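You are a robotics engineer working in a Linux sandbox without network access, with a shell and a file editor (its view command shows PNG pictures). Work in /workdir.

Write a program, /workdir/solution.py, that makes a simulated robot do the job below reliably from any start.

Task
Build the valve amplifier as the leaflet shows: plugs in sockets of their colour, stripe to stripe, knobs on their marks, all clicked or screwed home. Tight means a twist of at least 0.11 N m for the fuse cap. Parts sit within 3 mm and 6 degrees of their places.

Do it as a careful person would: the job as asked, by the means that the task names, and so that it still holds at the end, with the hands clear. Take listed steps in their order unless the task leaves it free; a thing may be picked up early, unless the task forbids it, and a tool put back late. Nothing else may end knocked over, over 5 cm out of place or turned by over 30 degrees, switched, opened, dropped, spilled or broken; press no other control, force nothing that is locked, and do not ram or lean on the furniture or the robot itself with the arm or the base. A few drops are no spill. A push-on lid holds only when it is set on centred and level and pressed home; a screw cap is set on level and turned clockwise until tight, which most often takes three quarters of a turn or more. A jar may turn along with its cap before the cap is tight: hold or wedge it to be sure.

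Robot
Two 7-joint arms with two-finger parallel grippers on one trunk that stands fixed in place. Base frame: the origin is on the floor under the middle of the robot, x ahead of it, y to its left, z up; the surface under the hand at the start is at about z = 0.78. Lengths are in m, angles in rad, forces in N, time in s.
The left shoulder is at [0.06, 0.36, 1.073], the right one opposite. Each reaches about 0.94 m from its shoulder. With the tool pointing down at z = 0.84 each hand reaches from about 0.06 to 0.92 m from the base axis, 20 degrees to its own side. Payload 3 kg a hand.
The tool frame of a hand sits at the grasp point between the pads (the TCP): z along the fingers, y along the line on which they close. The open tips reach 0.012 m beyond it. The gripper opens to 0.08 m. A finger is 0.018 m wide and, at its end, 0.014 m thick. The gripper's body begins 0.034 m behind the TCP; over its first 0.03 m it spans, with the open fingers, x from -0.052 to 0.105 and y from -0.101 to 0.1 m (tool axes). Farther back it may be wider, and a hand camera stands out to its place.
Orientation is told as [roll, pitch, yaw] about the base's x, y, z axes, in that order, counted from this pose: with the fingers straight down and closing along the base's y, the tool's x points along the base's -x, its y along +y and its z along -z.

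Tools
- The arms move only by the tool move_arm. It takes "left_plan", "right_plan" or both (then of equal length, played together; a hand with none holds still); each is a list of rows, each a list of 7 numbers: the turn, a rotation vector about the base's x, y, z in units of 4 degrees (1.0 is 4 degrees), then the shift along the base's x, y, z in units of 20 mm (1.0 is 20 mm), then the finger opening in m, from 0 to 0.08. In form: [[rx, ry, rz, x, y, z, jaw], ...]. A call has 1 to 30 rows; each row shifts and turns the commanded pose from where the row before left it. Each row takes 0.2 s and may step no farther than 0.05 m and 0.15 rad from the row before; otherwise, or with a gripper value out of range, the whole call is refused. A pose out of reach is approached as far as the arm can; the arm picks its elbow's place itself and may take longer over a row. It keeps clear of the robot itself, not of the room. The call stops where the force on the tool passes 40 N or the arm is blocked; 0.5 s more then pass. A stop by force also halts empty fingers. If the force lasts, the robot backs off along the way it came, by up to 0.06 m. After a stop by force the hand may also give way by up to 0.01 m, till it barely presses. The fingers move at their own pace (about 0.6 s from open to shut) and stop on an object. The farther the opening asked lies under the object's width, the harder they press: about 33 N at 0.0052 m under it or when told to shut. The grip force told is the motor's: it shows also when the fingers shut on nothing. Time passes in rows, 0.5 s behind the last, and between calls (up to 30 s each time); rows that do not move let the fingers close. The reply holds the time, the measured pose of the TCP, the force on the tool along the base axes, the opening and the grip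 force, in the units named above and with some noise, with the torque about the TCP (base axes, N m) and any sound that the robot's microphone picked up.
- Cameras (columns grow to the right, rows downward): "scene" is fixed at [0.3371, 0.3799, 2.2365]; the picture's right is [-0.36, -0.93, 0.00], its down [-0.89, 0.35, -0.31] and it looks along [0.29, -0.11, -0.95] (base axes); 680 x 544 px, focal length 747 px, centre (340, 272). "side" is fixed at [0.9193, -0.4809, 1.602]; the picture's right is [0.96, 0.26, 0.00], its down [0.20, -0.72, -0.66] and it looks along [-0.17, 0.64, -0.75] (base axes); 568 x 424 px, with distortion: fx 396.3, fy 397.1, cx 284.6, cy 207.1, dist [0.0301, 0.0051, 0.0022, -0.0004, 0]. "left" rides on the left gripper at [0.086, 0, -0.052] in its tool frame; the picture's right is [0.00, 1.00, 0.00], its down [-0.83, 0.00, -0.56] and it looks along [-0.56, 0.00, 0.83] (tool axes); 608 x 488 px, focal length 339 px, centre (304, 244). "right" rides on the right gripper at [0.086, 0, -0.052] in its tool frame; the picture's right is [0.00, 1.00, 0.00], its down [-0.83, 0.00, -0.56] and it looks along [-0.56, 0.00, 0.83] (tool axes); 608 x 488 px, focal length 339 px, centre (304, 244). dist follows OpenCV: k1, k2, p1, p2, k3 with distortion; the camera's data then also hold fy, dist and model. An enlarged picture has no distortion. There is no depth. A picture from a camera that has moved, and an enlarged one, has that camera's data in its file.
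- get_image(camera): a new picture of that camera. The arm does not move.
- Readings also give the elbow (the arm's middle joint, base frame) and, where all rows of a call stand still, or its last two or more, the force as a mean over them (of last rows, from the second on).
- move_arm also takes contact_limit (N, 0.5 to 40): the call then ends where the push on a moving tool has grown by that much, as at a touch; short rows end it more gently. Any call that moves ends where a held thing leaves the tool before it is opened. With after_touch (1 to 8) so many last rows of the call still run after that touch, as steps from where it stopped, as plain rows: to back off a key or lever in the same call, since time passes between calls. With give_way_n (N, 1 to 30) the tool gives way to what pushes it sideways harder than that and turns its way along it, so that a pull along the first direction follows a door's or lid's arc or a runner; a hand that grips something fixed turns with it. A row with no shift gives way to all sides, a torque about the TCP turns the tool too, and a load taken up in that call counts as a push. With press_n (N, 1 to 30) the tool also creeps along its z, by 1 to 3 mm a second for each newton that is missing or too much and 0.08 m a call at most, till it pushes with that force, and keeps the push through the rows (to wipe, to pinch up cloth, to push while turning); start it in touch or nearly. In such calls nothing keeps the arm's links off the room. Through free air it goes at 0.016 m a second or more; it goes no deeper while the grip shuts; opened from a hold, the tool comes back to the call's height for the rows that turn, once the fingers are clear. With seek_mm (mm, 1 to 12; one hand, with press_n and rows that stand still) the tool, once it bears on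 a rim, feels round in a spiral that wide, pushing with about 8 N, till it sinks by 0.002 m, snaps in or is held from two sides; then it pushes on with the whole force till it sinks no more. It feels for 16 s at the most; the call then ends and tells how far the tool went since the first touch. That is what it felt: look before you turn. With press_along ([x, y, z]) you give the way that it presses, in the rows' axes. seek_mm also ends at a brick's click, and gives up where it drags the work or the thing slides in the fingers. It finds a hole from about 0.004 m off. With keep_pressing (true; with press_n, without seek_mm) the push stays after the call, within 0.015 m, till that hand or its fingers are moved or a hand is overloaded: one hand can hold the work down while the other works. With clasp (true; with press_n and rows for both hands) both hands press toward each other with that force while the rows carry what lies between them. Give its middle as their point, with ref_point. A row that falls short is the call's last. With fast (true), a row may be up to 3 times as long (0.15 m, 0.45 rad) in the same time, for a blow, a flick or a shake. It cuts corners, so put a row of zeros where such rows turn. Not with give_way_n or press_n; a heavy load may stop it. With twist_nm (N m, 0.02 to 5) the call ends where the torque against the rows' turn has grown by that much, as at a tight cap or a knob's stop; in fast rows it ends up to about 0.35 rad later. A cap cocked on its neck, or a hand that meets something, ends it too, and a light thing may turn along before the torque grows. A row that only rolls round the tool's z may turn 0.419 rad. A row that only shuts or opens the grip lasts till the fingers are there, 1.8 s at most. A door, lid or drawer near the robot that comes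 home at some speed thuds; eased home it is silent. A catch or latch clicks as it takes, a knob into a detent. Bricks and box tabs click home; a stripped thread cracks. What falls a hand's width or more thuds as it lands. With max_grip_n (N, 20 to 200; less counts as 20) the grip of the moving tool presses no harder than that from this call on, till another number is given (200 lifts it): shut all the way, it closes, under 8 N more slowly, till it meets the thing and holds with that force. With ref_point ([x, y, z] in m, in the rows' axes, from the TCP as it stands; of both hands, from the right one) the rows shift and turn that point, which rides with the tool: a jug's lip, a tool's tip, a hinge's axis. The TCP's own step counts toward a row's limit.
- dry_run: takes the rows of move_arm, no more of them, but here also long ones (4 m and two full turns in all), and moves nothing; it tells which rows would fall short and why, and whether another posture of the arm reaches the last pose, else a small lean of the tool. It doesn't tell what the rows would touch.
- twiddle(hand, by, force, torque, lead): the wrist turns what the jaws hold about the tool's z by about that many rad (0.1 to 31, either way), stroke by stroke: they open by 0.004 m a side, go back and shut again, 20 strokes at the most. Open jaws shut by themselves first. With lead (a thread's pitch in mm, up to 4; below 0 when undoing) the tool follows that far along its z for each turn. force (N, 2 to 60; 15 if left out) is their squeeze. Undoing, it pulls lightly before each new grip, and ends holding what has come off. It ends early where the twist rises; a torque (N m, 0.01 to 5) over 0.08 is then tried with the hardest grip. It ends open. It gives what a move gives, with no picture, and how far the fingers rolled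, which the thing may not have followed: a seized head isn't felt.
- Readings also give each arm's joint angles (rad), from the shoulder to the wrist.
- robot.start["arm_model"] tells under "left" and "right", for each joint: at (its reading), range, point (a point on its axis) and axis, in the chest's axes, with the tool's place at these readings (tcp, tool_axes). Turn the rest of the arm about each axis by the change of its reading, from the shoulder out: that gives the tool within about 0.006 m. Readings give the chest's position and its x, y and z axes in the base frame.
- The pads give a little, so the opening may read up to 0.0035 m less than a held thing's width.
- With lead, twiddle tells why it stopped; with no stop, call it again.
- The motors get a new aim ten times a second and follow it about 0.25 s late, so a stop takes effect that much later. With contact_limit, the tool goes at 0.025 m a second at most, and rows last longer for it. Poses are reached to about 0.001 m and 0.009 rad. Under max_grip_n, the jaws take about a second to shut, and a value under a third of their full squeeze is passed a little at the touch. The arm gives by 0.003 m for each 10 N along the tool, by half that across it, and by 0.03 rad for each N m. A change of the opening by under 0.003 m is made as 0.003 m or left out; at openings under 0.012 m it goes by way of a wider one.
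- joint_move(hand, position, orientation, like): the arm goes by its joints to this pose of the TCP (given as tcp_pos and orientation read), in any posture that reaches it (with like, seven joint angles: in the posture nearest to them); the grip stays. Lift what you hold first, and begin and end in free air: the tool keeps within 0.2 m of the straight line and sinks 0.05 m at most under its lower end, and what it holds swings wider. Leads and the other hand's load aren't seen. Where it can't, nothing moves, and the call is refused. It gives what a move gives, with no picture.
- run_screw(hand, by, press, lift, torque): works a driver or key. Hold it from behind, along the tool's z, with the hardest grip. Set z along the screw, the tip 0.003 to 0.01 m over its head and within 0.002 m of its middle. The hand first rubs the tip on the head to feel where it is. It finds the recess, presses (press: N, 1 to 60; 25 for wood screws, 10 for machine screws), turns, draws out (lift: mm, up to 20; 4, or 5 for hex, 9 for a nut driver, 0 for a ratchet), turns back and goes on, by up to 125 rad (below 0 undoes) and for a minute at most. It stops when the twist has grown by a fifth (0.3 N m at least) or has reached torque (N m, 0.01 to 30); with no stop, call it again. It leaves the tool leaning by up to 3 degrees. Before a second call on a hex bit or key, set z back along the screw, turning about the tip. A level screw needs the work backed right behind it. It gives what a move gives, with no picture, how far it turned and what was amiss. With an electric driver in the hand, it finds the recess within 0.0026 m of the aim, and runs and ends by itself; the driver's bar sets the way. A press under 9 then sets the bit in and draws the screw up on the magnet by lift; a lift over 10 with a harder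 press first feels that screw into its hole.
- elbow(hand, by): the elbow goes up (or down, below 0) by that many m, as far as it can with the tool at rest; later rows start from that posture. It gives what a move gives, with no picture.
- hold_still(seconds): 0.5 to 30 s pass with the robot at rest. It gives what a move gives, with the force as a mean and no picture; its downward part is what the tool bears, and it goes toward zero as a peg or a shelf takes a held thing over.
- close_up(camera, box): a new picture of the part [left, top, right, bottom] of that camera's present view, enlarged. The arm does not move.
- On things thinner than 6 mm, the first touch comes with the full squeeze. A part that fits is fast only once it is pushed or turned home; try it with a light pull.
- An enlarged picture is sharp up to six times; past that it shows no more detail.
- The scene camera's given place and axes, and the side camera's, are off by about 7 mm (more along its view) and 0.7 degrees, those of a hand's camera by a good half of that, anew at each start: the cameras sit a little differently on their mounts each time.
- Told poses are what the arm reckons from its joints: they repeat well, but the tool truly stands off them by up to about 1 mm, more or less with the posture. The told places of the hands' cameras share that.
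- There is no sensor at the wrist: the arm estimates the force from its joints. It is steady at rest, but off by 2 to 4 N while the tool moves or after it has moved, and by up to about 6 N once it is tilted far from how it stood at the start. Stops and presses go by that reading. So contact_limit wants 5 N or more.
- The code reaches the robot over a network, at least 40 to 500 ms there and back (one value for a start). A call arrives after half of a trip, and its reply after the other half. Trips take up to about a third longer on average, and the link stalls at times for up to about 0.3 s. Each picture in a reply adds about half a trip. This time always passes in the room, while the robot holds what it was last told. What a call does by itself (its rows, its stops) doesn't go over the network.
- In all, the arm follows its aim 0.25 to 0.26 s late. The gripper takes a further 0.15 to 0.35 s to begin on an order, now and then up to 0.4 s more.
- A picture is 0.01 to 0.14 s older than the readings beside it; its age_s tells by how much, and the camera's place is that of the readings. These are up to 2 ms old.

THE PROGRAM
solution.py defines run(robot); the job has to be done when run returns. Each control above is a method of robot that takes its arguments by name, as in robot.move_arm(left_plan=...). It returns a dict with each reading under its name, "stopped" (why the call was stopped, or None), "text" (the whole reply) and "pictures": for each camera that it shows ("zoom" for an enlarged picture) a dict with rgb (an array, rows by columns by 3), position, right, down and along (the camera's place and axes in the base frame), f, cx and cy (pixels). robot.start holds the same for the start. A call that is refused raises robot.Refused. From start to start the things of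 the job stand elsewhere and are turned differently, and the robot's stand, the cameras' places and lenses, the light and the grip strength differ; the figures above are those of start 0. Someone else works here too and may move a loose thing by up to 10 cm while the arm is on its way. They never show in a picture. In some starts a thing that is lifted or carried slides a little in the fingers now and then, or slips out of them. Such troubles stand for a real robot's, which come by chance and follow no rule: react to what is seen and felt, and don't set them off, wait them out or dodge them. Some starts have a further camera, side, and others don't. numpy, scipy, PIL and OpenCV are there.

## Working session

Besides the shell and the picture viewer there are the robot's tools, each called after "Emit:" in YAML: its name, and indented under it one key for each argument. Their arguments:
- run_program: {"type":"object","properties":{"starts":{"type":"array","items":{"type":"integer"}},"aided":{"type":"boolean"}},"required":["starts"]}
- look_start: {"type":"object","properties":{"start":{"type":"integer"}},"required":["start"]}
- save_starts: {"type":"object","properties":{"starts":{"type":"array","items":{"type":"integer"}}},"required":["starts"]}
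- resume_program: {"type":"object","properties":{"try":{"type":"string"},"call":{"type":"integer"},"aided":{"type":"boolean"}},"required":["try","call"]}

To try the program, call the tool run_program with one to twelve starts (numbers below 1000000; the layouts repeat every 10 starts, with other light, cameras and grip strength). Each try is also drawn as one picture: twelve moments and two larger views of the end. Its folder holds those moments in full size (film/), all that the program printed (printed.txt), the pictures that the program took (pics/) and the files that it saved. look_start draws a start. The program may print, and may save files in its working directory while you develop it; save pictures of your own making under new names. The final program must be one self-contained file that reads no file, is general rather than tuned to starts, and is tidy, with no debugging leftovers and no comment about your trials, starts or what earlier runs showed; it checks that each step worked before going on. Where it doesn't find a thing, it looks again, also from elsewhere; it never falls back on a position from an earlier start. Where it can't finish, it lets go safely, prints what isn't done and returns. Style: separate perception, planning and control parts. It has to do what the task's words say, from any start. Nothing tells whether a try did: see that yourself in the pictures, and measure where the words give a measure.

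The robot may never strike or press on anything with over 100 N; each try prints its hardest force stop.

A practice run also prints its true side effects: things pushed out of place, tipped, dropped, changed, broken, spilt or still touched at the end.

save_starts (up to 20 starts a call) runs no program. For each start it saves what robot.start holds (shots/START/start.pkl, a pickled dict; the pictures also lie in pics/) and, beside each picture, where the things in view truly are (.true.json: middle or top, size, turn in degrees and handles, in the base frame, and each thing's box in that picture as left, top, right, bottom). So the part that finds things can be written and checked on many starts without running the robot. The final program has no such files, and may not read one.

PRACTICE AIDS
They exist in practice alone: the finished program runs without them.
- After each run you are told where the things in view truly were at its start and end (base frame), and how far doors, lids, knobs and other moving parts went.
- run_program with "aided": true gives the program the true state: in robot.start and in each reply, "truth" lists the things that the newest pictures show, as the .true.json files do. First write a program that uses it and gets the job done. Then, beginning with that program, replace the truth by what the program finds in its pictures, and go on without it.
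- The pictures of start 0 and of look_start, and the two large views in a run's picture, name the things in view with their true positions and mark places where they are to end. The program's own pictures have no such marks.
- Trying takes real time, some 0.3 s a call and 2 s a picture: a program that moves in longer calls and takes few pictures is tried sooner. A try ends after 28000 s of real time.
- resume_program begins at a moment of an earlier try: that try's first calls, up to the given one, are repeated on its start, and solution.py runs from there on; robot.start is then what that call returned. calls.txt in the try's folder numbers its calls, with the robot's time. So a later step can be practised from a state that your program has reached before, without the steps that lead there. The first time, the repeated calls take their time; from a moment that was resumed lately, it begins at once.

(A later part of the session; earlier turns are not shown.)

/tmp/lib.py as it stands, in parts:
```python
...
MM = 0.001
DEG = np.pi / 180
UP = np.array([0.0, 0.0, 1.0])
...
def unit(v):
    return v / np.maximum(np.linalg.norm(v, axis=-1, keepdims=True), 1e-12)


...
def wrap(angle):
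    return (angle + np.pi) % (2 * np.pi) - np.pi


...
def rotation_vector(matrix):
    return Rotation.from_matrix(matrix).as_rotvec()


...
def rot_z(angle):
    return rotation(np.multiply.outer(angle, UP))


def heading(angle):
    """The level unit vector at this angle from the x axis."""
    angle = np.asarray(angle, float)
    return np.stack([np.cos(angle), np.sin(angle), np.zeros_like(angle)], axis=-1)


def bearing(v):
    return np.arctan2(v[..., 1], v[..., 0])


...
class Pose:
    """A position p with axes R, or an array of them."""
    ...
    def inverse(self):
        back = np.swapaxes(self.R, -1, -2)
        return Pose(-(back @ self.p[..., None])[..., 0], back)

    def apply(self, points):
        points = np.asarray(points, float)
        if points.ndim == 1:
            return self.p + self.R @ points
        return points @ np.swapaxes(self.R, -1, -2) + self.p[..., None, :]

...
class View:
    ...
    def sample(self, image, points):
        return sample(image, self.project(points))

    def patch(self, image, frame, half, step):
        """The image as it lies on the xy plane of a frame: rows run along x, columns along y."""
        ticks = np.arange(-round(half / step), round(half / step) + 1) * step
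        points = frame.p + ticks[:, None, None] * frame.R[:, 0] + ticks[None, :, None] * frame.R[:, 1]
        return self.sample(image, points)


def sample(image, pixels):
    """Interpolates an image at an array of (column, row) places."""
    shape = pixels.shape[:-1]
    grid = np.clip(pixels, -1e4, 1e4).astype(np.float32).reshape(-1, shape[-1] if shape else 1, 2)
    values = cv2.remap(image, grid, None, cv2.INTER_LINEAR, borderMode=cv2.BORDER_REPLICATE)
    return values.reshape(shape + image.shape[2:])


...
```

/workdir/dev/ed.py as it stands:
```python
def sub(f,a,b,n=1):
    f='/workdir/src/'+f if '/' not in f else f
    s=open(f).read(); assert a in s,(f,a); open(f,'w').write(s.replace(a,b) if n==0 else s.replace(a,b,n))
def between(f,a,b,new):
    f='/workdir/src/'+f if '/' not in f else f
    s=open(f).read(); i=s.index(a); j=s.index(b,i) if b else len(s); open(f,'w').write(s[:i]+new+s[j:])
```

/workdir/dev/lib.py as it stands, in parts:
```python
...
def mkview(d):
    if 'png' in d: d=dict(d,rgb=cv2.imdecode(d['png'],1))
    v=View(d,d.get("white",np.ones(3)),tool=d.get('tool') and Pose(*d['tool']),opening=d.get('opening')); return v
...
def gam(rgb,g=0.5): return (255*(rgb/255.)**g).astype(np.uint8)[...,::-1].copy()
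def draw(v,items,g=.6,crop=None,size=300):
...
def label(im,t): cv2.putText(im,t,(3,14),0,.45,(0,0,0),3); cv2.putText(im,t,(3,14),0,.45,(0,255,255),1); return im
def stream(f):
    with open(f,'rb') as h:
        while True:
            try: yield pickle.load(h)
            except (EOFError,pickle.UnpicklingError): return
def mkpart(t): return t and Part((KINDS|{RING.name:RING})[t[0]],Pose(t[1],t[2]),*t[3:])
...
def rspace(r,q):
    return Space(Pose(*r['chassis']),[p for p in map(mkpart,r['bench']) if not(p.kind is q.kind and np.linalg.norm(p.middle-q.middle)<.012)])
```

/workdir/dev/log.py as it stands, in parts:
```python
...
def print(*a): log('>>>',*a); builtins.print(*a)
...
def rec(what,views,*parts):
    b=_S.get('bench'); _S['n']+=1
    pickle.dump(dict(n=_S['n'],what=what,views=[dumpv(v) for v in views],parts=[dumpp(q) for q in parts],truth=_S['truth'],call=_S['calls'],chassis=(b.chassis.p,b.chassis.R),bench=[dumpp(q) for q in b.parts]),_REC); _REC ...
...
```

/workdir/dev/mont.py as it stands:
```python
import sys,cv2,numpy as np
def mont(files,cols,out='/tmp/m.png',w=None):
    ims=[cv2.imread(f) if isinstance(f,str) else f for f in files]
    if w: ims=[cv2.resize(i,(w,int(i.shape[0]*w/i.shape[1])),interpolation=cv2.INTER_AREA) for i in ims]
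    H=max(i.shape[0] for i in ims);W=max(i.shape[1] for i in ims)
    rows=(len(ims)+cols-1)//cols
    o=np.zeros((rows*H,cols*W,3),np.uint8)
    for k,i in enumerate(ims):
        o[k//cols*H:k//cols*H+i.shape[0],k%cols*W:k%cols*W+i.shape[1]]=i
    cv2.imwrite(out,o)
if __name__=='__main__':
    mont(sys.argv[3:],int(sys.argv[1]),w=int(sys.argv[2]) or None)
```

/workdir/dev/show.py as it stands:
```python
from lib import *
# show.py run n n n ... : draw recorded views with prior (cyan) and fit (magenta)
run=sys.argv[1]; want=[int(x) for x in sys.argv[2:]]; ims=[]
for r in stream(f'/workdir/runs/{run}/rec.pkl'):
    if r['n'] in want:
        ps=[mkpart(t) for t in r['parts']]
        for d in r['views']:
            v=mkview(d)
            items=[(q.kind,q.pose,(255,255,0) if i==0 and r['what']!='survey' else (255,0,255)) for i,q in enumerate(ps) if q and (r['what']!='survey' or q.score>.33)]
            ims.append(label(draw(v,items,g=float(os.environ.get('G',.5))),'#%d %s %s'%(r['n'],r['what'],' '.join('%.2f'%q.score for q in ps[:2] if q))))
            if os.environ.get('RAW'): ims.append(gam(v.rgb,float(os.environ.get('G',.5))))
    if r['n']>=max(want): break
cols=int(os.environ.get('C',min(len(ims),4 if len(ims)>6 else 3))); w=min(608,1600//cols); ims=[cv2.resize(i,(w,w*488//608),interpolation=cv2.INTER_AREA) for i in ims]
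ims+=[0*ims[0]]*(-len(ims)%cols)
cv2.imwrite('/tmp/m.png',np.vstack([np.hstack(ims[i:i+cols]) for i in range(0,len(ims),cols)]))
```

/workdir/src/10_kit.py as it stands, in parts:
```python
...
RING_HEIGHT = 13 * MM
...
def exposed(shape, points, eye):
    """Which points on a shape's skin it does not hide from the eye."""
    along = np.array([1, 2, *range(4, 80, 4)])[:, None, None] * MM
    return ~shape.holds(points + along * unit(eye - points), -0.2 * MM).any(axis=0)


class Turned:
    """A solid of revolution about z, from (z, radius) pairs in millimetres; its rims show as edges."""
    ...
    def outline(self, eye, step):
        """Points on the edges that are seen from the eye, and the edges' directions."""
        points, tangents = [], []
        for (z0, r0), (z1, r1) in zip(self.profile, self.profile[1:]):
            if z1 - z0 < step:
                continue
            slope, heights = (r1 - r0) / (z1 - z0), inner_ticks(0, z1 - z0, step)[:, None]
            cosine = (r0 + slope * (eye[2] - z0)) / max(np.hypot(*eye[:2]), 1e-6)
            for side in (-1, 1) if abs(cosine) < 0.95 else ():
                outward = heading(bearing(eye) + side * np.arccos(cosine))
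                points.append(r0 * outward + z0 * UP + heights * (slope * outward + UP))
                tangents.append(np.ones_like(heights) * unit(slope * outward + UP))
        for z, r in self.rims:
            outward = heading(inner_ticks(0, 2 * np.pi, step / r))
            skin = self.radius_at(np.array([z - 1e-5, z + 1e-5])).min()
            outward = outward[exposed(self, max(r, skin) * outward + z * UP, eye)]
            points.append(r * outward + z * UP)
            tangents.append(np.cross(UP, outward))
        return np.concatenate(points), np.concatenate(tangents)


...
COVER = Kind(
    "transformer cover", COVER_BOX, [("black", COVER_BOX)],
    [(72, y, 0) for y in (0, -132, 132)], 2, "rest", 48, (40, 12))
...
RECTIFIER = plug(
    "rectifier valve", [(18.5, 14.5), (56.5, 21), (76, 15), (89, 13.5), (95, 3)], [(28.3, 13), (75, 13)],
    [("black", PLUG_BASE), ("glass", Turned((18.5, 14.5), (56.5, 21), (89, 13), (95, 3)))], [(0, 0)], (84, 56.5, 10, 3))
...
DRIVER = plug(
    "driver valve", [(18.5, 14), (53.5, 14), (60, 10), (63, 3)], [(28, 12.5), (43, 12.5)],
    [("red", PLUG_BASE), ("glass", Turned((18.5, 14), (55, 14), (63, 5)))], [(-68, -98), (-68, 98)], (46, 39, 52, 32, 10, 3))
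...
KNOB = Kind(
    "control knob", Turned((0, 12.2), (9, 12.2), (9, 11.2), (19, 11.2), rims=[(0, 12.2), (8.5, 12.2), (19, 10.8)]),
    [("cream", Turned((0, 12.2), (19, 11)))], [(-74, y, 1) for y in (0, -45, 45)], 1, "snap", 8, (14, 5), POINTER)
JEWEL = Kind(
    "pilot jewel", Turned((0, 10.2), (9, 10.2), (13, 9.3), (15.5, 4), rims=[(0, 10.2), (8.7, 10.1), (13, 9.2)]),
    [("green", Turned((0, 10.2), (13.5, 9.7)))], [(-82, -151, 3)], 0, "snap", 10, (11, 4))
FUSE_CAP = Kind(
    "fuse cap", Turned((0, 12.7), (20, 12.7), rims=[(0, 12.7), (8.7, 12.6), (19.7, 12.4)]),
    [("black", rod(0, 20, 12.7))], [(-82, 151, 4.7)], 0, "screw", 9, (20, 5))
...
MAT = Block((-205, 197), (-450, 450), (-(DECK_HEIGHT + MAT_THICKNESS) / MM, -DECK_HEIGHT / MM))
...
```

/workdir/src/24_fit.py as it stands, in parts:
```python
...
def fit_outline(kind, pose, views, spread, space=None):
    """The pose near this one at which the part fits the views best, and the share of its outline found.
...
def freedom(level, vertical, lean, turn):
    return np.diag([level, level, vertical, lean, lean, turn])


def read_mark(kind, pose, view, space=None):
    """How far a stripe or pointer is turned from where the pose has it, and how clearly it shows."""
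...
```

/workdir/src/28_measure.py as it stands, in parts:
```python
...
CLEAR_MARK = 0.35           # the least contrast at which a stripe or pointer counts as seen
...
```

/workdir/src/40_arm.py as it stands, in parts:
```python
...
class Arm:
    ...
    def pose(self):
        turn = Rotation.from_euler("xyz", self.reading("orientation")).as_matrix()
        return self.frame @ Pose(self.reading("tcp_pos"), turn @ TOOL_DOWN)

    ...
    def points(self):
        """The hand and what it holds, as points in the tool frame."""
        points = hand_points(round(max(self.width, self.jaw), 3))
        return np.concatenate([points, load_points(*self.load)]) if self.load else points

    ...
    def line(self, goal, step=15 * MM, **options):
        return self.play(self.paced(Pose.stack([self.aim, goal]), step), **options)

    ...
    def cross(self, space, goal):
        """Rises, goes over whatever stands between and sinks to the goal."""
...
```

```bash
cd /workdir/dev && grep -h 'knob' ../runs/018_start0/log.txt | cut -c1-150 | head -12; grep -A8 '#138' ../runs/018_start0/log.txt | cut -c1-190; G=.8 C=4 python show.py 018_start0 136 137 138 139 140 141
```

```text
1603  1497 c812 plan 2s control knob [ 0.656 -0.113  0.797] left -> 0 tilt 0/0 cost 0.2 grip [ 0.  0. 17.]
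1609  1507 c816 examine #126 2 OK from s0.65 control knob [ 0.657 -0.113  0.794] s0.71 M ERR [-0.4 -1.2 -2.7] lean 0/0 yaw 1.0
1611  1507 c816 plan 2s control knob [ 0.584 -0.08   0.797] left -> 0 tilt 1/0 cost 0.3 grip [ 0.  0. 17.]
1616  1514 c820 examine #127 2 OK from s0.68 control knob [ 0.583 -0.08   0.794] s0.68 M 
1617  1514 c820 plan 2s control knob [ 0.657 -0.113  0.794] left -> 0 tilt 0/0 cost 0.3 grip [ 0.  0. 17.]
1623  1522 c822   confirm #128 True d1.7/0.4 s0.74 M control knob ERR [-0.4 -1.2 -2.7] lean 0/0 yaw 1.0
1651  1548 c840   SEATED #130 True d0.5/-3.7 s0.53 M control knob ERR [-0.4 -0.5 -0.1] lean 0/0 yaw 2.1
1651  1548 c840 plan 0s control knob [ 0.658 -0.017  0.797] right -> 1 tilt 4/5 cost 0.3 grip [-0. -0. 17.]
1662  1566 c848 examine #131 2 OK from s0.61 control knob [ 0.658 -0.016  0.794] s0.71 M ERR [-0.3  0.  -2.7] lean 0/0 yaw -0.4
1664  1566 c848 plan 2s control knob [ 0.583 -0.08   0.794] left -> 1 tilt 0/0 cost 0.3 grip [ 0.  0. 20.]
1674  1583 c852   confirm #132 True d2.1/1.6 s0.72 M control knob 
1709  1612 c871   SEATED #134 True d0.5/-4.2 s0.53 M control knob 
1760  1671 c892   confirm #138 True d1.7/0.8 s0.74 M control knob ERR [-0.  -1.1 -2.8] lean 0/0 yaw 0.3
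1762  1675 c895   lower False [ 0.1 -0.2  0.4] [0.1 0.  0.1] [-0.7  2.3  0.8] 0.042
1764  1676 c896   taken 0.0218 0.024 33.1
1768  1680 c898   held #139 s0.72/0.00 d [0.6 0.3 0.9] [-0.5  0.7  0.5] M ERR [-0.7  0.  -1.4] lean 1/0 yaw 0.8 prior ERR [-1.4 -0.4 -2.3] lean 0/0 yaw 0.2
1776  1687 c901   lower True [ 0.4  0.2 -0.8] [-0.   0.1  0.2] [-1.7  2.   0.8] 0.0215
1787  1692 c906    ! move_arm heard: snap 
1787  1692 c906   push True h-2.5 [-7.4  5.1 21.8]
1796  1697 c910   SEATED #140 False d0.5/5.1 s0.52 M control knob ERR [-0.5 -0.5 -0.1] lean 0/0 yaw -5.9
1801  1703 c915 examine #141 2 OK from s0.00 control knob [0.661 0.235 0.841] s0.55 M ERR [ 0.9  0.3 -2.8] lean 0/0 yaw 0.2
```

View /tmp/m.png

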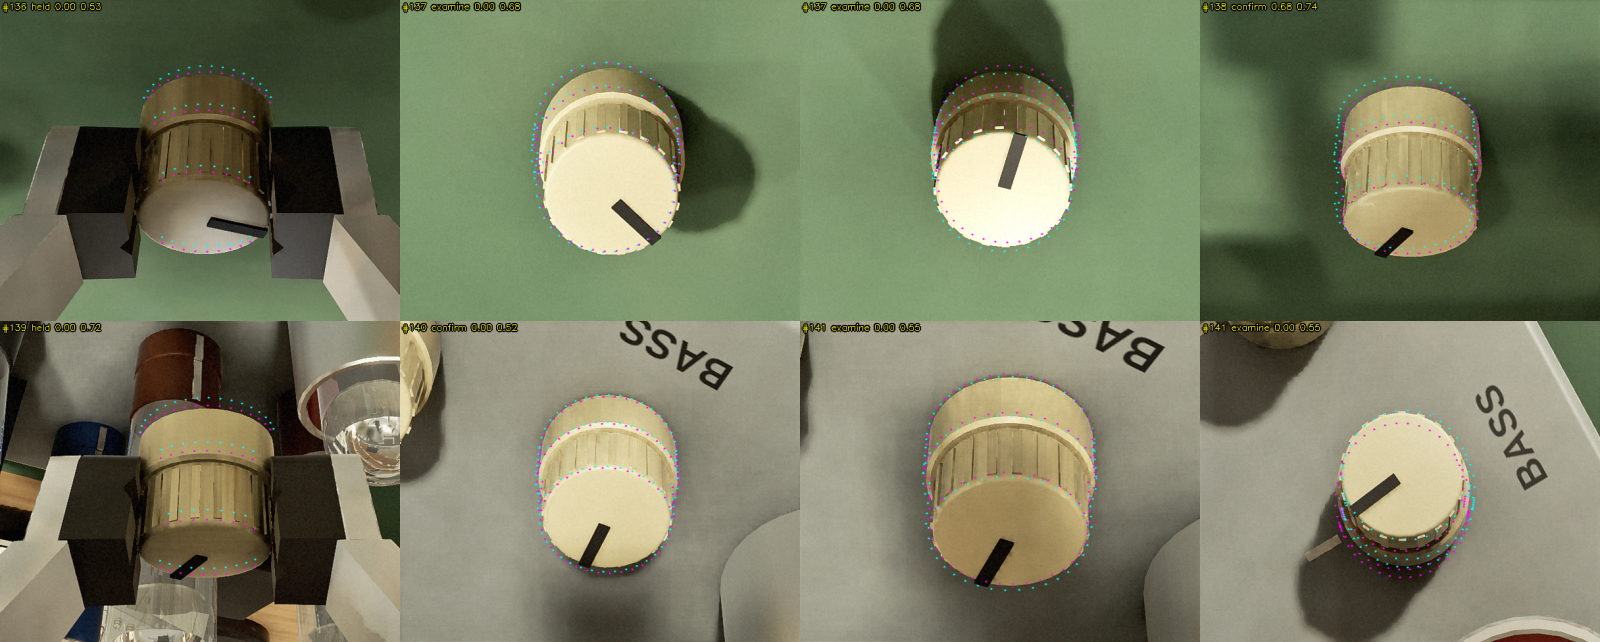

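```bash
cd /workdir/dev && cat > tf.py <<'E'
from lib import *
run=sys.argv[1]; a,b=(int(x) for x in sys.argv[2:4]); p0=None
for i,(n,k,o) in enumerate(stream(f'/workdir/runs/{run}/trace.pkl')):
    hand=k.get('hand') or ('left' if 'left_plan' in k else 'right' if 'right_plan' in k else None)
    if a<=i<=b and hand:
        P=Pose(o[hand+'_tcp_pos'],Rotation.from_euler('xyz',o[hand+'_orientation']).as_matrix()); p0=p0 or [P]
        if p0[0] is P: print(hand,P.p,o[hand+'_orientation'])
        rows=np.array(k.get(hand+'_plan',[[0]*7]))
        print(i,n[:4],'cmd',(rows[:,3:6].sum(0)*20).round(1),'pos',((P.p-p0[0].p)/MM).round(1),(rotation_vector(P.R@p0[0].R.T)/DEG).round(1),'F',o[hand+'_ft_force'],'M',o[hand+'_moment'],o[hand+'_width'],*[l for l in o['text'].splitlines() if 'heard' in l])
E
python tf.py 018_start0 900 908; grep -B9 -A1 'push False' ../runs/018_start9/log.txt | cut -c1-150;  python tf.py 018_start9 775 801
```

```text
left [0.6571 0.2336 0.8648] [0.002, -0.187, 0.518]
900 move cmd [-0.  -0.5 -7.1] pos [0. 0. 0.] [0. 0. 0.] F [-1.1, 1.0, 0.1] M [0.0, -0.12, 0.13] 0.0218
901 move cmd [  0.4   0.2 -23.2] pos [  1.1   0.1 -12.3] [0. 0. 0.] F [-1.7, 2.0, 0.8] M [-0.08, -0.23, 0.0] 0.0215
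902 move cmd [ 0.   0.  -2.5] pos [  0.7   0.2 -12.5] [-0.1 -0.1 -0. ] F [-2.2, 2.7, 6.3] M [-0.11, -0.17, 0.01] 0.0215
903 move cmd [ 0.   0.  -2.5] pos [  1.1   0.1 -12.6] [-0.2 -0.2 -0. ] F [-1.2, 2.8, 9.0] M [-0.13, -0.17, 0.03] 0.0215
904 move cmd [ 0.   0.  -2.5] pos [  1.2   0.2 -12.7] [-0.1 -0.2  0.1] F [-2.8, 3.3, 13.0] M [-0.1, -0.14, 0.03] 0.0215
905 move cmd [ 0.   0.  -2.5] pos [  1.3   0.2 -12.9] [-0.1 -0.4  0.1] F [-5.0, 4.0, 18.2] M [-0.12, -0.18, 0.02] 0.0215
906 move cmd [ 0.   0.  -2.5] pos [  1.1   0.6 -14. ] [-0.  -0.5 -0.1] F [-7.4, 5.1, 21.8] M [-0.09, -0.14, -0.05] 0.0215 heard: snap
907 move cmd [ 0.3  1.1 10.8] pos [  1.    0.6 -14. ] [-0.1 -0.6 -0.1] F [1.2, -0.2, -0.3] M [-0.17, -0.17, -0.01] 0.0213
908 move cmd [0. 0. 0.] pos [  0.7   1.8 -14.1] [-0.1 -0.6 -0.1] F [-1.7, 2.5, -0.1] M [-0.16, -0.27, 0.13] 0.0293
1571  1406 c755   lower True [-0.3 -0.7 -1.6] [ 0.2  0.1 -0.1] [ 1.2 -0.9  1.6] 0.0227
1593  1410 c758 plan 20s control knob [0.574 0.109 0.796] right -> 0 tilt 50/50 cost 3.4 grip [-6.  0. 19.]
1607  1436 c763 examine #113 2 OK from s0.00 control knob [0.574 0.108 0.796] s0.72 M 
1626  1436 c763 plan 18s control knob [0.574 0.108 0.796] right -> 0 tilt 45/45 cost 3.5 grip [-8.  0. 22.]
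1636  1457 c765   confirm #114 True d0.8/-0.7 s0.74 M control knob 
1639  1462 c768   lower False [ 0.   0.2 -0.3] [0.1 0.1 0.1] [ 1.3  1.6 -0.2] 0.0418
1640  1463 c769   taken 0.0212 0.024 32.4
1644  1466 c771   held #115 s0.59/0.00 d [-0.7 -0.1 -0.5] [-0.2  1.3 -9.1] M  prior 
1651  1473 c775   lower True [ 0.6 -0.1  4.2] [-0.1 -0.3 -0.1] [-0.3 -0.7  0.8] 0.0212
1677  1484 c787   push False h4.7 [ 3.5 -0.6 -0.3]
1702  1494 c799    ! move_arm heard: snap 
right [0.6546 0.2883 0.8616] [0.002, 0.813, -2.986]
775 move cmd [ -0.    0.1 -23. ] pos [0. 0. 0.] [0. 0. 0.] F [-0.3, -0.7, 0.8] M [0.19, -0.03, -0.12] 0.0212
776 move cmd [ 0.   0.  -2.5] pos [0.1 0.  0. ] [ 0.1 -0.1  0.1] F [-1.6, -2.5, 5.8] M [0.16, 0.0, -0.13] 0.0212
777 move cmd [ 0.   0.  -2.5] pos [0.1 0.2 0. ] [ 0.2  0.3 -0. ] F [-0.5, -1.3, 7.9] M [0.12, 0.0, -0.25] 0.0212
778 move cmd [ 0.   0.  -2.5] pos [-0.2  0.7 -0.1] [ 0.2  0.1 -0.1] F [2.2, 1.7, 11.8] M [-0.03, -0.01, -0.11] 0.0212
779 move cmd [ 0.   0.  -2.5] pos [-0.2  0.6 -0.2] [ 0.3  0.  -0.1] F [0.5, -1.5, 14.6] M [0.06, 0.04, -0.08] 0.0212
780 move cmd [ 0.   0.  -2.5] pos [-0.3  0.6 -0.2] [ 0.3 -0.1 -0.1] F [-0.4, -2.8, 17.6] M [0.02, 0.03, -0.09] 0.0212
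781 move cmd [ 0.   0.  -2.5] pos [-0.1  0.7 -0.3] [ 0.3 -0.3 -0.2] F [1.2, -3.4, 21.3] M [-0.33, -0.33, -0.5] 0.0212
782 move cmd [ 0.   0.  -2.5] pos [ 0.6  0.7 -1.6] [-0.2 -0.8 -0.6] F [-0.2, -5.1, 22.4] M [-0.43, 0.17, -0.48] 0.0212
783 move cmd [ 0.   0.  -2.5] pos [ 0.9  0.8 -1.8] [-0.5 -0.9 -0.7] F [0.0, -4.7, 26.1] M [-0.58, 0.1, -0.58] 0.0212
784 move cmd [ 0.   0.  -2.5] pos [ 0.9  0.8 -2. ] [-0.5 -1.1 -0.6] F [1.8, -3.2, 28.9] M [-0.64, 0.07, -0.56] 0.0212
785 move cmd [ 0.   0.  -2.5] pos [ 1.2  0.8 -2.3] [-0.6 -1.1 -0.7] F [1.8, -3.4, 31.7] M [-0.78, 0.07, -0.61] 0.0212
786 move cmd [ 2.1  0.3 22.7] pos [ 1.2  0.7 -2.4] [-0.6 -1.3 -0.7] F [1.0, -0.5, 1.9] M [0.02, 0.25, -0.39] 0.0212
787 move cmd [0.  0.  3.5] pos [1.  0.4 0.3] [-0.5 -1.3 -0.6] F [3.5, -0.6, -0.3] M [0.25, 0.19, -0.11] 0.0212
788 move cmd [ 0.   0.  -2.5] pos [ 1.3  0.5 -1.4] [-0.5 -1.3 -0.6] F [3.0, -1.2, 0.7] M [0.21, 0.17, 0.03] 0.0212
789 move cmd [ 0.   0.  -2.5] pos [ 0.9  0.2 -2.9] [-0.7 -1.4 -0.8] F [0.4, 0.4, 1.4] M [-0.06, 0.21, -0.36] 0.0212
790 move cmd [ 0.   0.  -2.5] pos [ 0.4  0.6 -4.6] [-0.8 -1.5 -1.1] F [-2.2, -0.6, 8.1] M [0.55, -0.1, 0.15] 0.0214
791 move cmd [ 0.   0.  -2.5] pos [ 0.2  0.9 -4.9] [-0.8 -1.6 -0.9] F [-3.8, -1.0, 10.5] M [0.2, 0.1, -0.22] 0.0212
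792 move cmd [ 0.   0.  -2.5] pos [ 0.   0.9 -5.2] [-0.7 -1.7 -0.9] F [-6.2, -7.2, 15.5] M [-0.25, 0.18, -0.4] 0.0212
793 move cmd [ 0.   0.  -2.5] pos [-1.1  0.9 -8.5] [-0.7 -1.7 -0.9] F [-8.9, -6.0, 12.6] M [-0.08, 0.19, -0.31] 0.0212
794 move cmd [ 0.   0.  -2.5] pos [-1.   0.8 -8.7] [-0.4 -1.7 -0.7] F [-9.2, -6.4, 14.9] M [-0.23, -0.01, -0.49] 0.0212
795 move cmd [ 0.   0.  -2.5] pos [-0.9  0.7 -9.9] [-0.4 -1.7 -0.7] F [-9.0, -6.7, 16.0] M [0.02, 0.18, -0.26] 0.0212
796 move cmd [ 0.   0.  -2.5] pos [ -0.8   0.7 -10. ] [-0.3 -1.8 -0.6] F [-11.3, -10.2, 21.2] M [-0.02, 0.23, -0.3] 0.0212
797 move cmd [ 0.   0.  -2.5] pos [ -0.8   0.7 -10.1] [-0.3 -1.8 -0.6] F [-11.2, -9.4, 23.2] M [-0.04, 0.28, -0.29] 0.0212
798 move cmd [ 0.   0.  -2.5] pos [ -0.7   0.8 -10.4] [-0.4 -1.9 -0.7] F [-11.8, -12.0, 26.5] M [-0.08, 0.28, -0.22] 0.0212
799 move cmd [ 0.   0.  -2.5] pos [ -0.9   0.6 -11.5] [-0.4 -2.  -0.7] F [-14.4, -14.4, 30.8] M [-0.36, 0.28, -0.33] 0.0212 heard: snap
800 move cmd [-2.1 -0.2 17.3] pos [ -0.8   0.6 -11.5] [-0.6 -2.  -0.6] F [0.8, 1.8, 4.5] M [0.02, 0.36, -0.07] 0.0212
801 move cmd [0. 0. 0.] pos [ -0.6  -0.3 -11.7] [-0.6 -2.  -0.6] F [1.0, -0.8, 1.2] M [0.04, 0.22, -0.12] 0.0294
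```

```bash
cd /workdir/dev && cat > marks.py <<'E'
from lib import *
# collect mark samples: (tag, view, part(with true yaw), space-less)
out=[]
for f in sorted(glob.glob('/workdir/runs/%s/rec.pkl'%sys.argv[1])):
  for r in stream(f):
    if r['what']=='survey' or not r['parts'][1]: continue
    q=mkpart(r['parts'][1])
    if not q.kind.mark or not q.standing: continue
    T=[t for t in r['truth'] or [] if t['name']==q.kind.name and np.linalg.norm(q.middle-t['centre'])<.012]
    if not T: continue
    out.append(dict(r,tag=f.split('/')[-2].replace('_start','s')+'#%d'%r['n'],true=T[0]))
pickle.dump(out,open('/tmp/marks.pkl','wb')); print(len(out))
E
python marks.py '01[48]*'; cat > t_mark.py <<'E'
from lib import *
ims=[];E={}
for r in pickle.load(open('/tmp/marks.pkl','rb')):
    q=mkpart(r['parts'][1]); 
    if sys.argv[1] not in q.kind.name+(' plug' if q.kind.plug else ''): continue
    sp=None if r['what']=='held' else rspace(r,q)
    tp=q.pose@Pose(R=rot_z((r['true']['yaw']+90)*DEG-q.pose.yaw))
    for d in r['views']:
        v=mkview(d); t,c=read_mark(q.kind,tp,v,sp)[:2]; side=wrap(bearing(tp.inverse().apply(v.camera.p))-q.kind.mark.bearing)/DEG
        if c>CLEAR_MARK: E.setdefault((q.kind.name,r['what']),[]).append(t/DEG)
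        if c>CLEAR_MARK and abs(t)>float(sys.argv[2])*DEG or len(sys.argv)>3 and c<=CLEAR_MARK and abs(side)<40:
            ims.append(label(draw(v,[(q.kind,tp)],crop=(tp.apply([0,0,.012]),.026),size=228),'%s e%.0f c%.1f a%.0f'%(r['tag'][1:],t/DEG,c,side)))
for k,e in E.items(): e=np.array(e); print(k,len(e),'med %.1f'%np.median(abs(e)),np.sort(abs(e))[-6:].round(1))
print(len(ims)); ims=ims[:28]
if ims:
  ims+=[0*ims[0]]*(-len(ims)%7); cv2.imwrite('/tmp/m.png',np.vstack([np.hstack(ims[i:i+7]) for i in range(0,len(ims),7)]))
E
python t_mark.py plug 2.5
```

```text
207
('capacitor can', 'examine') 13 med 0.3 [0.3 0.3 0.5 0.6 0.8 1.1]
('capacitor can', 'confirm') 4 med 0.9 [  0.4   0.8   1.  133.9]
('rectifier valve', 'examine') 6 med 0.6 [0.  0.1 0.4 0.9 1.2 1.4]
('power valve', 'examine') 16 med 0.9 [1.8 2.  2.7 4.7 5.7 9.6]
('power valve', 'confirm') 7 med 1.8 [0.8 1.  1.8 2.4 5.9 6. ]
('power valve', 'held') 8 med 5.6 [ 1.5  4.9  6.2  7.  48.3 80. ]
('driver valve', 'examine') 6 med 0.3 [0.  0.1 0.2 0.3 0.7 0.8]
('capacitor can', 'held') 1 med 0.1 [0.1]
('rectifier valve', 'confirm') 2 med 0.3 [0.3 0.4]
('rectifier valve', 'held') 1 med 0.5 [0.5]
12
```

View /tmp/m.png

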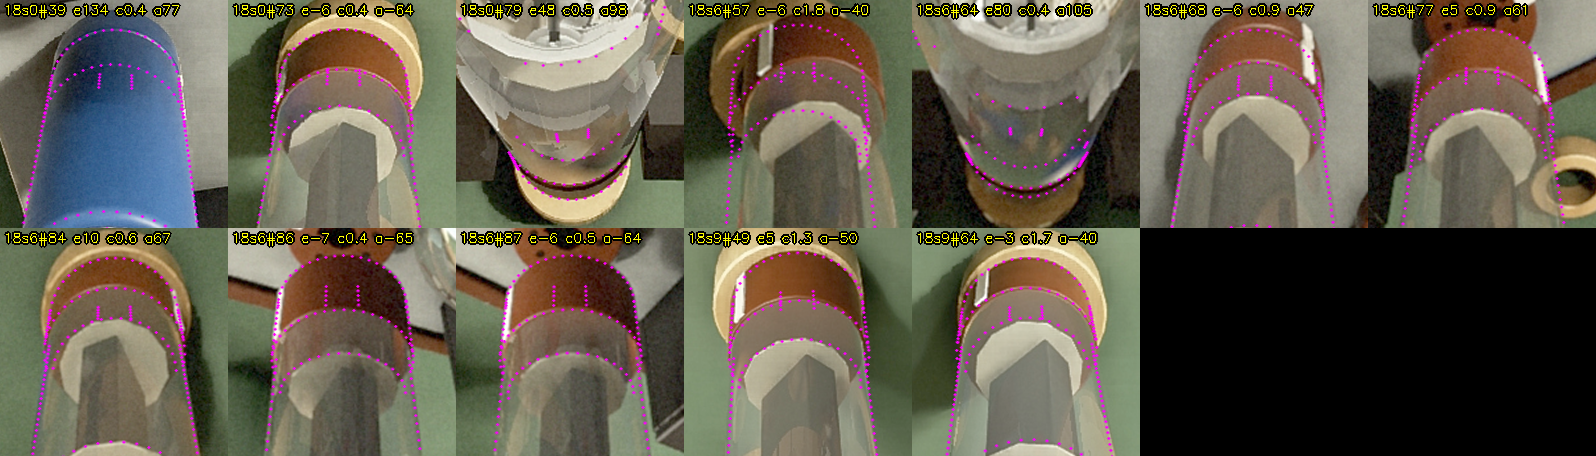

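```bash
cd /workdir/dev && python - <<'E'
from ed import *
sub('10_kit.py','''                points.append(r0 * outward + z0 * UP + heights * (slope * outward + UP))
                tangents.append(np.ones_like(heights) * unit(slope * outward + UP))
''','''                line = r0 * outward + z0 * UP + heights * (slope * outward + UP)
                points.append(line[exposed(self, line, eye)])
                tangents.append(np.ones_like(points[-1]) * unit(slope * outward + UP))
''')
sub('10_kit.py','''Turned((0, 12.2), (9, 12.2), (9, 11.2), (19, 11.2), rims=[(0, 12.2), (8.5, 12.2), (19, 10.8)])''','''Turned((0, 12), (8.5, 12), (8.5, 11.1), (18, 11.1), rims=[(0, 12), (8.5, 12), (18, 10.8)])''')
sub('10_kit.py','Turned((0, 12.2), (19, 11))','Turned((0, 12), (18, 11))')
E
cat > rims.py <<'E'
from lib import *
acc={}
Z=np.arange(-4,100,.25)*MM; R=np.arange(0.5,23,.25)*MM
for f in sorted(glob.glob('/workdir/runs/%s/rec.pkl'%sys.argv[1])):
  for r in stream(f):
    if r['what'] not in('examine','confirm') or not r['parts'][1]: continue
    q=mkpart(r['parts'][1]); k=q.kind
    if k is COVER or q.pose.lean>3*DEG or q.score<.33: continue
    ch=Pose(*r['chassis']); lv=ch.p[2]+np.array([MAT.top+RING_HEIGHT*k.plug,k.seats[0][2] if len(k.seats) else 9]); z=lv[abs(lv-q.pose.p[2]).argmin()]
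    if abs(z-q.pose.p[2])>.008: continue
    vs=[mkview(d) for d in r['views']]; sp=rspace(r,q)
    p,s=fit_outline(k,Pose([*q.pose.p[:2],z]),vs,freedom(1.5*MM,.2*MM,.003,0),sp)
    for v in vs:
        pv,s=fit_outline(k,p,[v],np.vstack([v.camera.R[:,:2],np.zeros((3,2))])*.5*MM,sp)
        a=bearing(pv.inverse().apply(v.camera.p))+np.linspace(-100,100,25)*DEG
        zz=Z[Z<k.shape.top+4*MM]
        o=heading(a); P=pv.apply((R[None,:,None,None]*o+zz[:,None,None,None]*UP).reshape(-1,len(a),3))
        n=unit(np.cross(unit(P-v.camera.p),np.cross(UP,o)@pv.R.T))*.15*MM
        g=np.linalg.norm(v.sample(v.tones,(P+n).reshape(len(zz),-1,3))-v.sample(v.tones,(P-n).reshape(len(zz),-1,3)),axis=-1).reshape(len(zz),len(R),-1)
        acc.setdefault(k,[]).append((g/(g+.08)).mean(axis=2))
pickle.dump({k.name:np.mean(a,axis=0) for k,a in acc.items()},open('/tmp/rims.pkl','wb'))
ims=[]
for k,a in acc.items():
    m=np.mean(a,axis=0); pk=np.argwhere((m==ndimage.maximum_filter(m,5))&(m>np.median(m)+.45*(m.max()-np.median(m))))
    print(k.name,len(a),'bg %.2f'%np.median(m),[(round(Z[i]/MM,2).item(),round(R[j]/MM,2).item(),round(float(m[i,j]),2)) for i,j in sorted(pk,key=lambda p:-m[tuple(p)])[:8]])
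    im=cv2.applyColorMap(np.uint8(255*(m-m.min())/np.ptp(m)),cv2.COLORMAP_INFERNO); im=cv2.resize(im,None,fx=2,fy=2)
    for z,r in k.shape.rims: cv2.circle(im,(int((r-R[0])/.125e-3)+1,int((z-Z[0])/.125e-3)+1),5,(0,255,0),1)
    im=np.vstack([im,np.zeros((2*len(Z)-len(im),im.shape[1],3),np.uint8)])[::-1].copy(); ims.append(label(im,k.name))
cv2.imwrite('/tmp/m.png',np.hstack(ims))
E
python rims.py '018*'
```

```text
capacitor can 44 bg 0.36 [(70.75, 13.0, 0.83), (0.25, 15.5, 0.76), (69.75, 15.25, 0.68), (18.75, 15.75, 0.6)]
rectifier valve 20 bg 0.33 [(-0.25, 15.5, 0.78), (26.75, 11.5, 0.72), (78.75, 0.5, 0.71), (18.25, 15.0, 0.7), (17.25, 14.75, 0.69), (73.5, 11.25, 0.66), (84.25, 11.5, 0.66), (82.0, 0.5, 0.63)]
power valve 60 bg 0.32 [(0.0, 15.5, 0.73), (18.75, 15.5, 0.73), (27.0, 11.5, 0.66), (78.75, 0.5, 0.64), (80.75, 0.5, 0.61), (84.5, 11.5, 0.6), (83.5, 0.5, 0.59), (73.5, 11.25, 0.59)]
driver valve 31 bg 0.38 [(0.0, 15.5, 0.81), (18.0, 14.25, 0.8), (17.5, 15.5, 0.79), (47.0, 0.5, 0.75), (27.0, 11.5, 0.74), (52.75, 11.75, 0.68), (52.0, 11.0, 0.67), (49.25, 0.5, 0.66)]
valve shield 29 bg 0.29 [(56.25, 16.5, 0.78), (56.5, 19.25, 0.72), (57.75, 18.75, 0.6), (52.0, 15.75, 0.58), (59.25, 18.25, 0.57), (49.75, 14.0, 0.56), (51.5, 14.25, 0.56)]
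control knob 60 bg 0.31 [(-0.25, 12.0, 0.81), (8.25, 12.0, 0.81), (8.75, 11.25, 0.73), (18.5, 10.5, 0.69), (13.25, 11.0, 0.55)]
pilot jewel 12 bg 0.38 [(-0.5, 10.0, 0.8), (8.75, 10.0, 0.78), (13.5, 9.0, 0.77), (3.25, 10.25, 0.62), (5.0, 10.25, 0.61), (5.75, 10.0, 0.6), (3.25, 7.25, 0.57), (-1.5, 1.25, 0.57)]
fuse cap 18 bg 0.43 [(19.5, 12.5, 0.78), (9.5, 12.75, 0.74), (-0.5, 12.5, 0.73), (14.0, 12.75, 0.67), (16.5, 12.75, 0.67), (5.75, 12.5, 0.61), (4.25, 12.5, 0.59), (3.25, 12.75, 0.59)]
```

View /tmp/m.png

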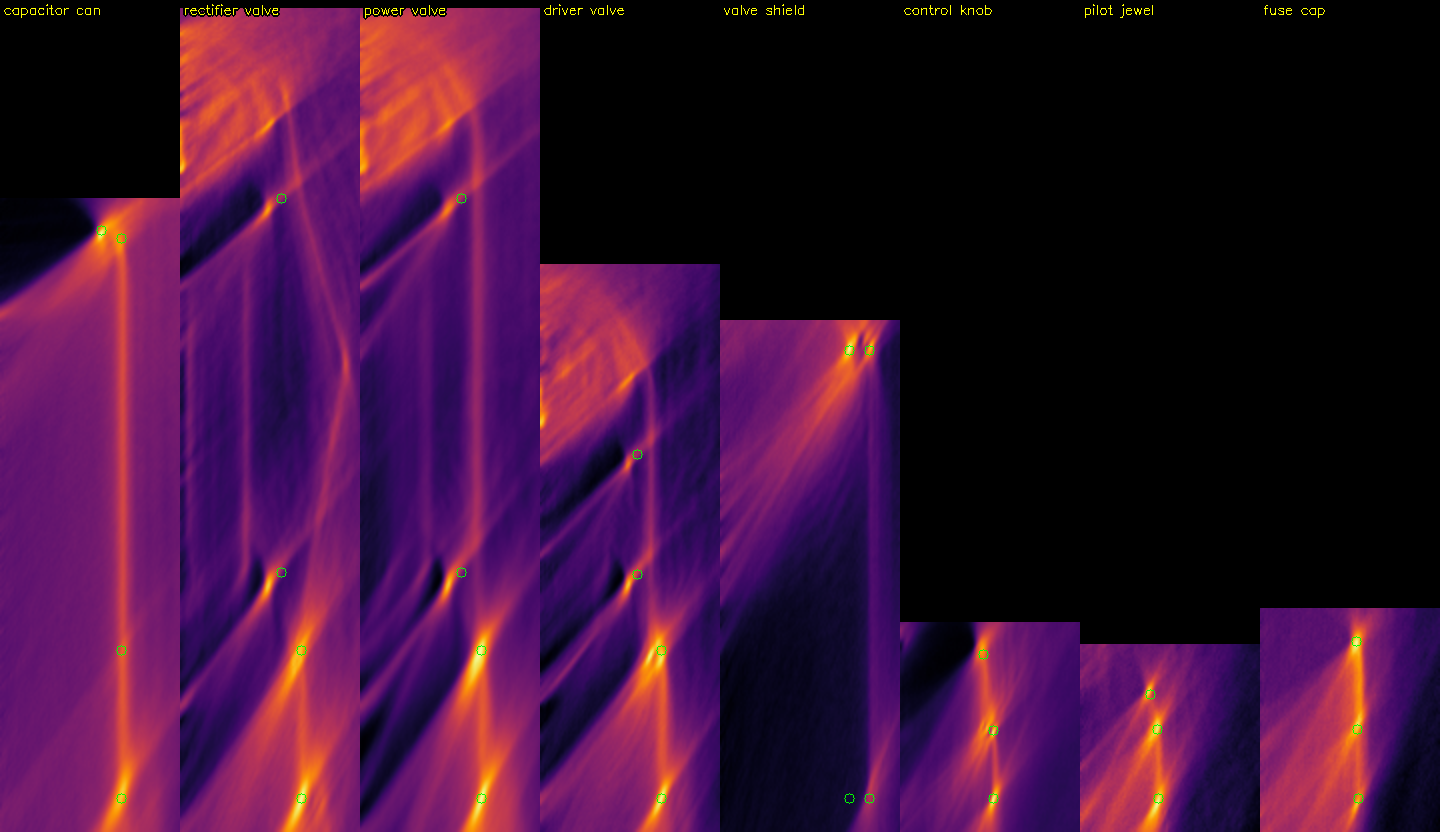

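```bash
cd /workdir/dev && python - <<'E'
from ed import *
sub('10_kit.py','[(28.3, 13), (75, 13)]','[(27, 11.5), (73.5, 11.3), (84.4, 11.5)]',0)
sub('10_kit.py','[(28, 12.5), (43, 12.5)]','[(27, 11.5), (42, 11.4), (52.4, 11.5)]')
sub('10_kit.py','''Turned((0, 12), (8.5, 12), (8.5, 11.1), (18, 11.1), rims=[(0, 12), (8.5, 12), (18, 10.8)])''','''Turned((0, 12), (8.5, 12), (8.5, 11.2), (18.6, 10.8), rims=[(0, 12), (8.4, 12), (18.6, 10.6)])''')
sub('10_kit.py','Turned((0, 10.2), (9, 10.2), (13, 9.3), (15.5, 4), rims=[(0, 10.2), (8.7, 10.1), (13, 9.2)])','Turned((0, 10.1), (9, 10.1), (13.7, 9.1), (15.5, 4), rims=[(0, 10.1), (9, 10), (13.7, 9)])')
sub('10_kit.py','rims=[(0, 12.7), (8.7, 12.6), (19.7, 12.4)]','rims=[(0, 12.6), (9.6, 12.7), (19.8, 12.5)]')
E
grep shield ../runs/018_start9/log.txt | grep -v plan | cut -c1-140; python - <<'E'
import json
t=json.load(open('/workdir/shots/9/pics/000_scene.true.json'))
print(t.keys() if isinstance(t,dict) else '')
for x in (t if isinstance(t,list) else t['things']):
    if 'shield' in x['name']: print(x)
E
G=.8 RAW=1 C=6 python show.py 018_start9 97 101 104
```

```text
 133   143 c80 examine #4 2 OK from s0.61 valve shield [ 0.759 -0.207  0.8  ] s0.58 ERR [ 0.6 -1.7  1.3] lean 91/90
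1042   950 c548 examine #78 2 OK from s0.63 valve shield [ 0.759 -0.207  0.8  ] s0.59 ERR [ 0.6 -1.7  1.2] lean 91/90
1293  1159 c673 examine #97 2 OK from s0.56 valve shield [0.754 0.043 0.818] s0.58 ERR [ 0.9 -0.5  1.7] lean 0/0
1300  1166 c675   confirm #98 True d1.9/-0.0 s0.68  valve shield ERR [ 0.9 -0.5  1.7] lean 0/0
1327  1189 c688   SEATED #100 True d0.2/0.0 s0.53  valve shield ERR [-1.   0.2  0.5] lean 0/0
1337  1199 c693 examine #101 2 OK from s0.59 valve shield [ 0.758 -0.206  0.799] s0.58 ERR [ 0.3 -1.3  0.4] lean 90/90
1344  1206 c695   confirm #102 True d0.7/0.0 s0.52  valve shield ERR [ 0.3 -1.3  0.4] lean 90/90
1371  1236 c711 examine #104 2 OK from s0.00 valve shield [0.605 0.002 0.818] s0.59 ERR [-0.3 -0.1  2.4] lean 0/180
1373  1238 c713   confirm #105 True d0.6/0.0 s0.69  valve shield ERR [-0.3 -0.1  2.4] lean 0/180
1398  1263 c727   SEATED #107 True d0.4/0.0 s0.48  valve shield ERR [0.1 0.2 0.5] lean 0/180
1398  1263 c727 == step valve shield []
dict_keys(['time_s', 'things'])
{'name': 'valve shield', 'centre': [0.753, 0.044, 0.816], 'size': [0.039, 0.037, 0.056], 'yaw': 94.0, 'tilt': 0, 'foot_top_z': [0.788, 0.844], 'box': [437, 314, 462, 340]}
{'name': 'valve shield', 'centre': [0.758, -0.205, 0.799], 'size': [0.039, 0.037, 0.056], 'yaw': 6.0, 'tilt': 90, 'foot_top_z': [0.78, 0.817], 'box': [550, 373, 588, 404]}
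```

View /tmp/m.png

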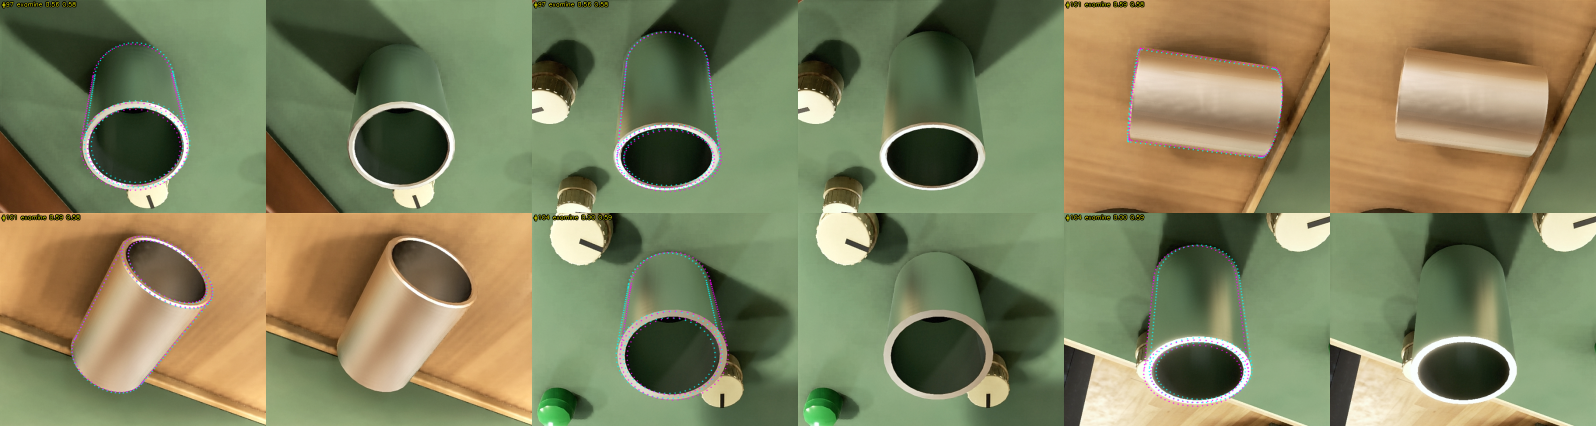

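```bash
cd /workdir/dev && python - <<'E'
from lib import *
import json
for s in range(20):
    try: t=json.load(open(f'/workdir/shots/{s}/pics/000_scene.true.json'))['things']
    except: continue
    o=[(x['name'][:9],x['tilt'],x['centre']) for x in t if (x['name'] in('valve shield','control knob','transformer cover') and x['tilt']>5)]
    if o: print(s,o)
ims=[]
for run,ns in (('018_start9',(97,101,104)),('018_start6',(103,))):
 for r in stream(f'/workdir/runs/{run}/rec.pkl'):
  if r['n'] in ns:
    q=mkpart(r['parts'][1])
    for d in r['views']:
        v=mkview(d); e=q.pose.inverse().apply(v.camera.p); z=.056 if e[2]>.028 else 0
        fr=q.pose@Pose([0,0,z],rot_z(bearing(e)))
        ims.append(label(gam(v.patch(v.rgb,fr,.022,.022/195),.8),'#%d z%.3f'%(r['n'],z)))
cv2.imwrite('/tmp/m.png',np.vstack([np.hstack(ims[:4]),np.hstack(ims[4:8])]))
E
```

```text
4 [('transform', 13, [0.742, -0.469, 0.813])]
9 [('valve shi', 90, [0.758, -0.205, 0.799])]
14 [('transform', 13, [0.742, -0.469, 0.813])]
19 [('valve shi', 90, [0.758, -0.205, 0.799])]
```

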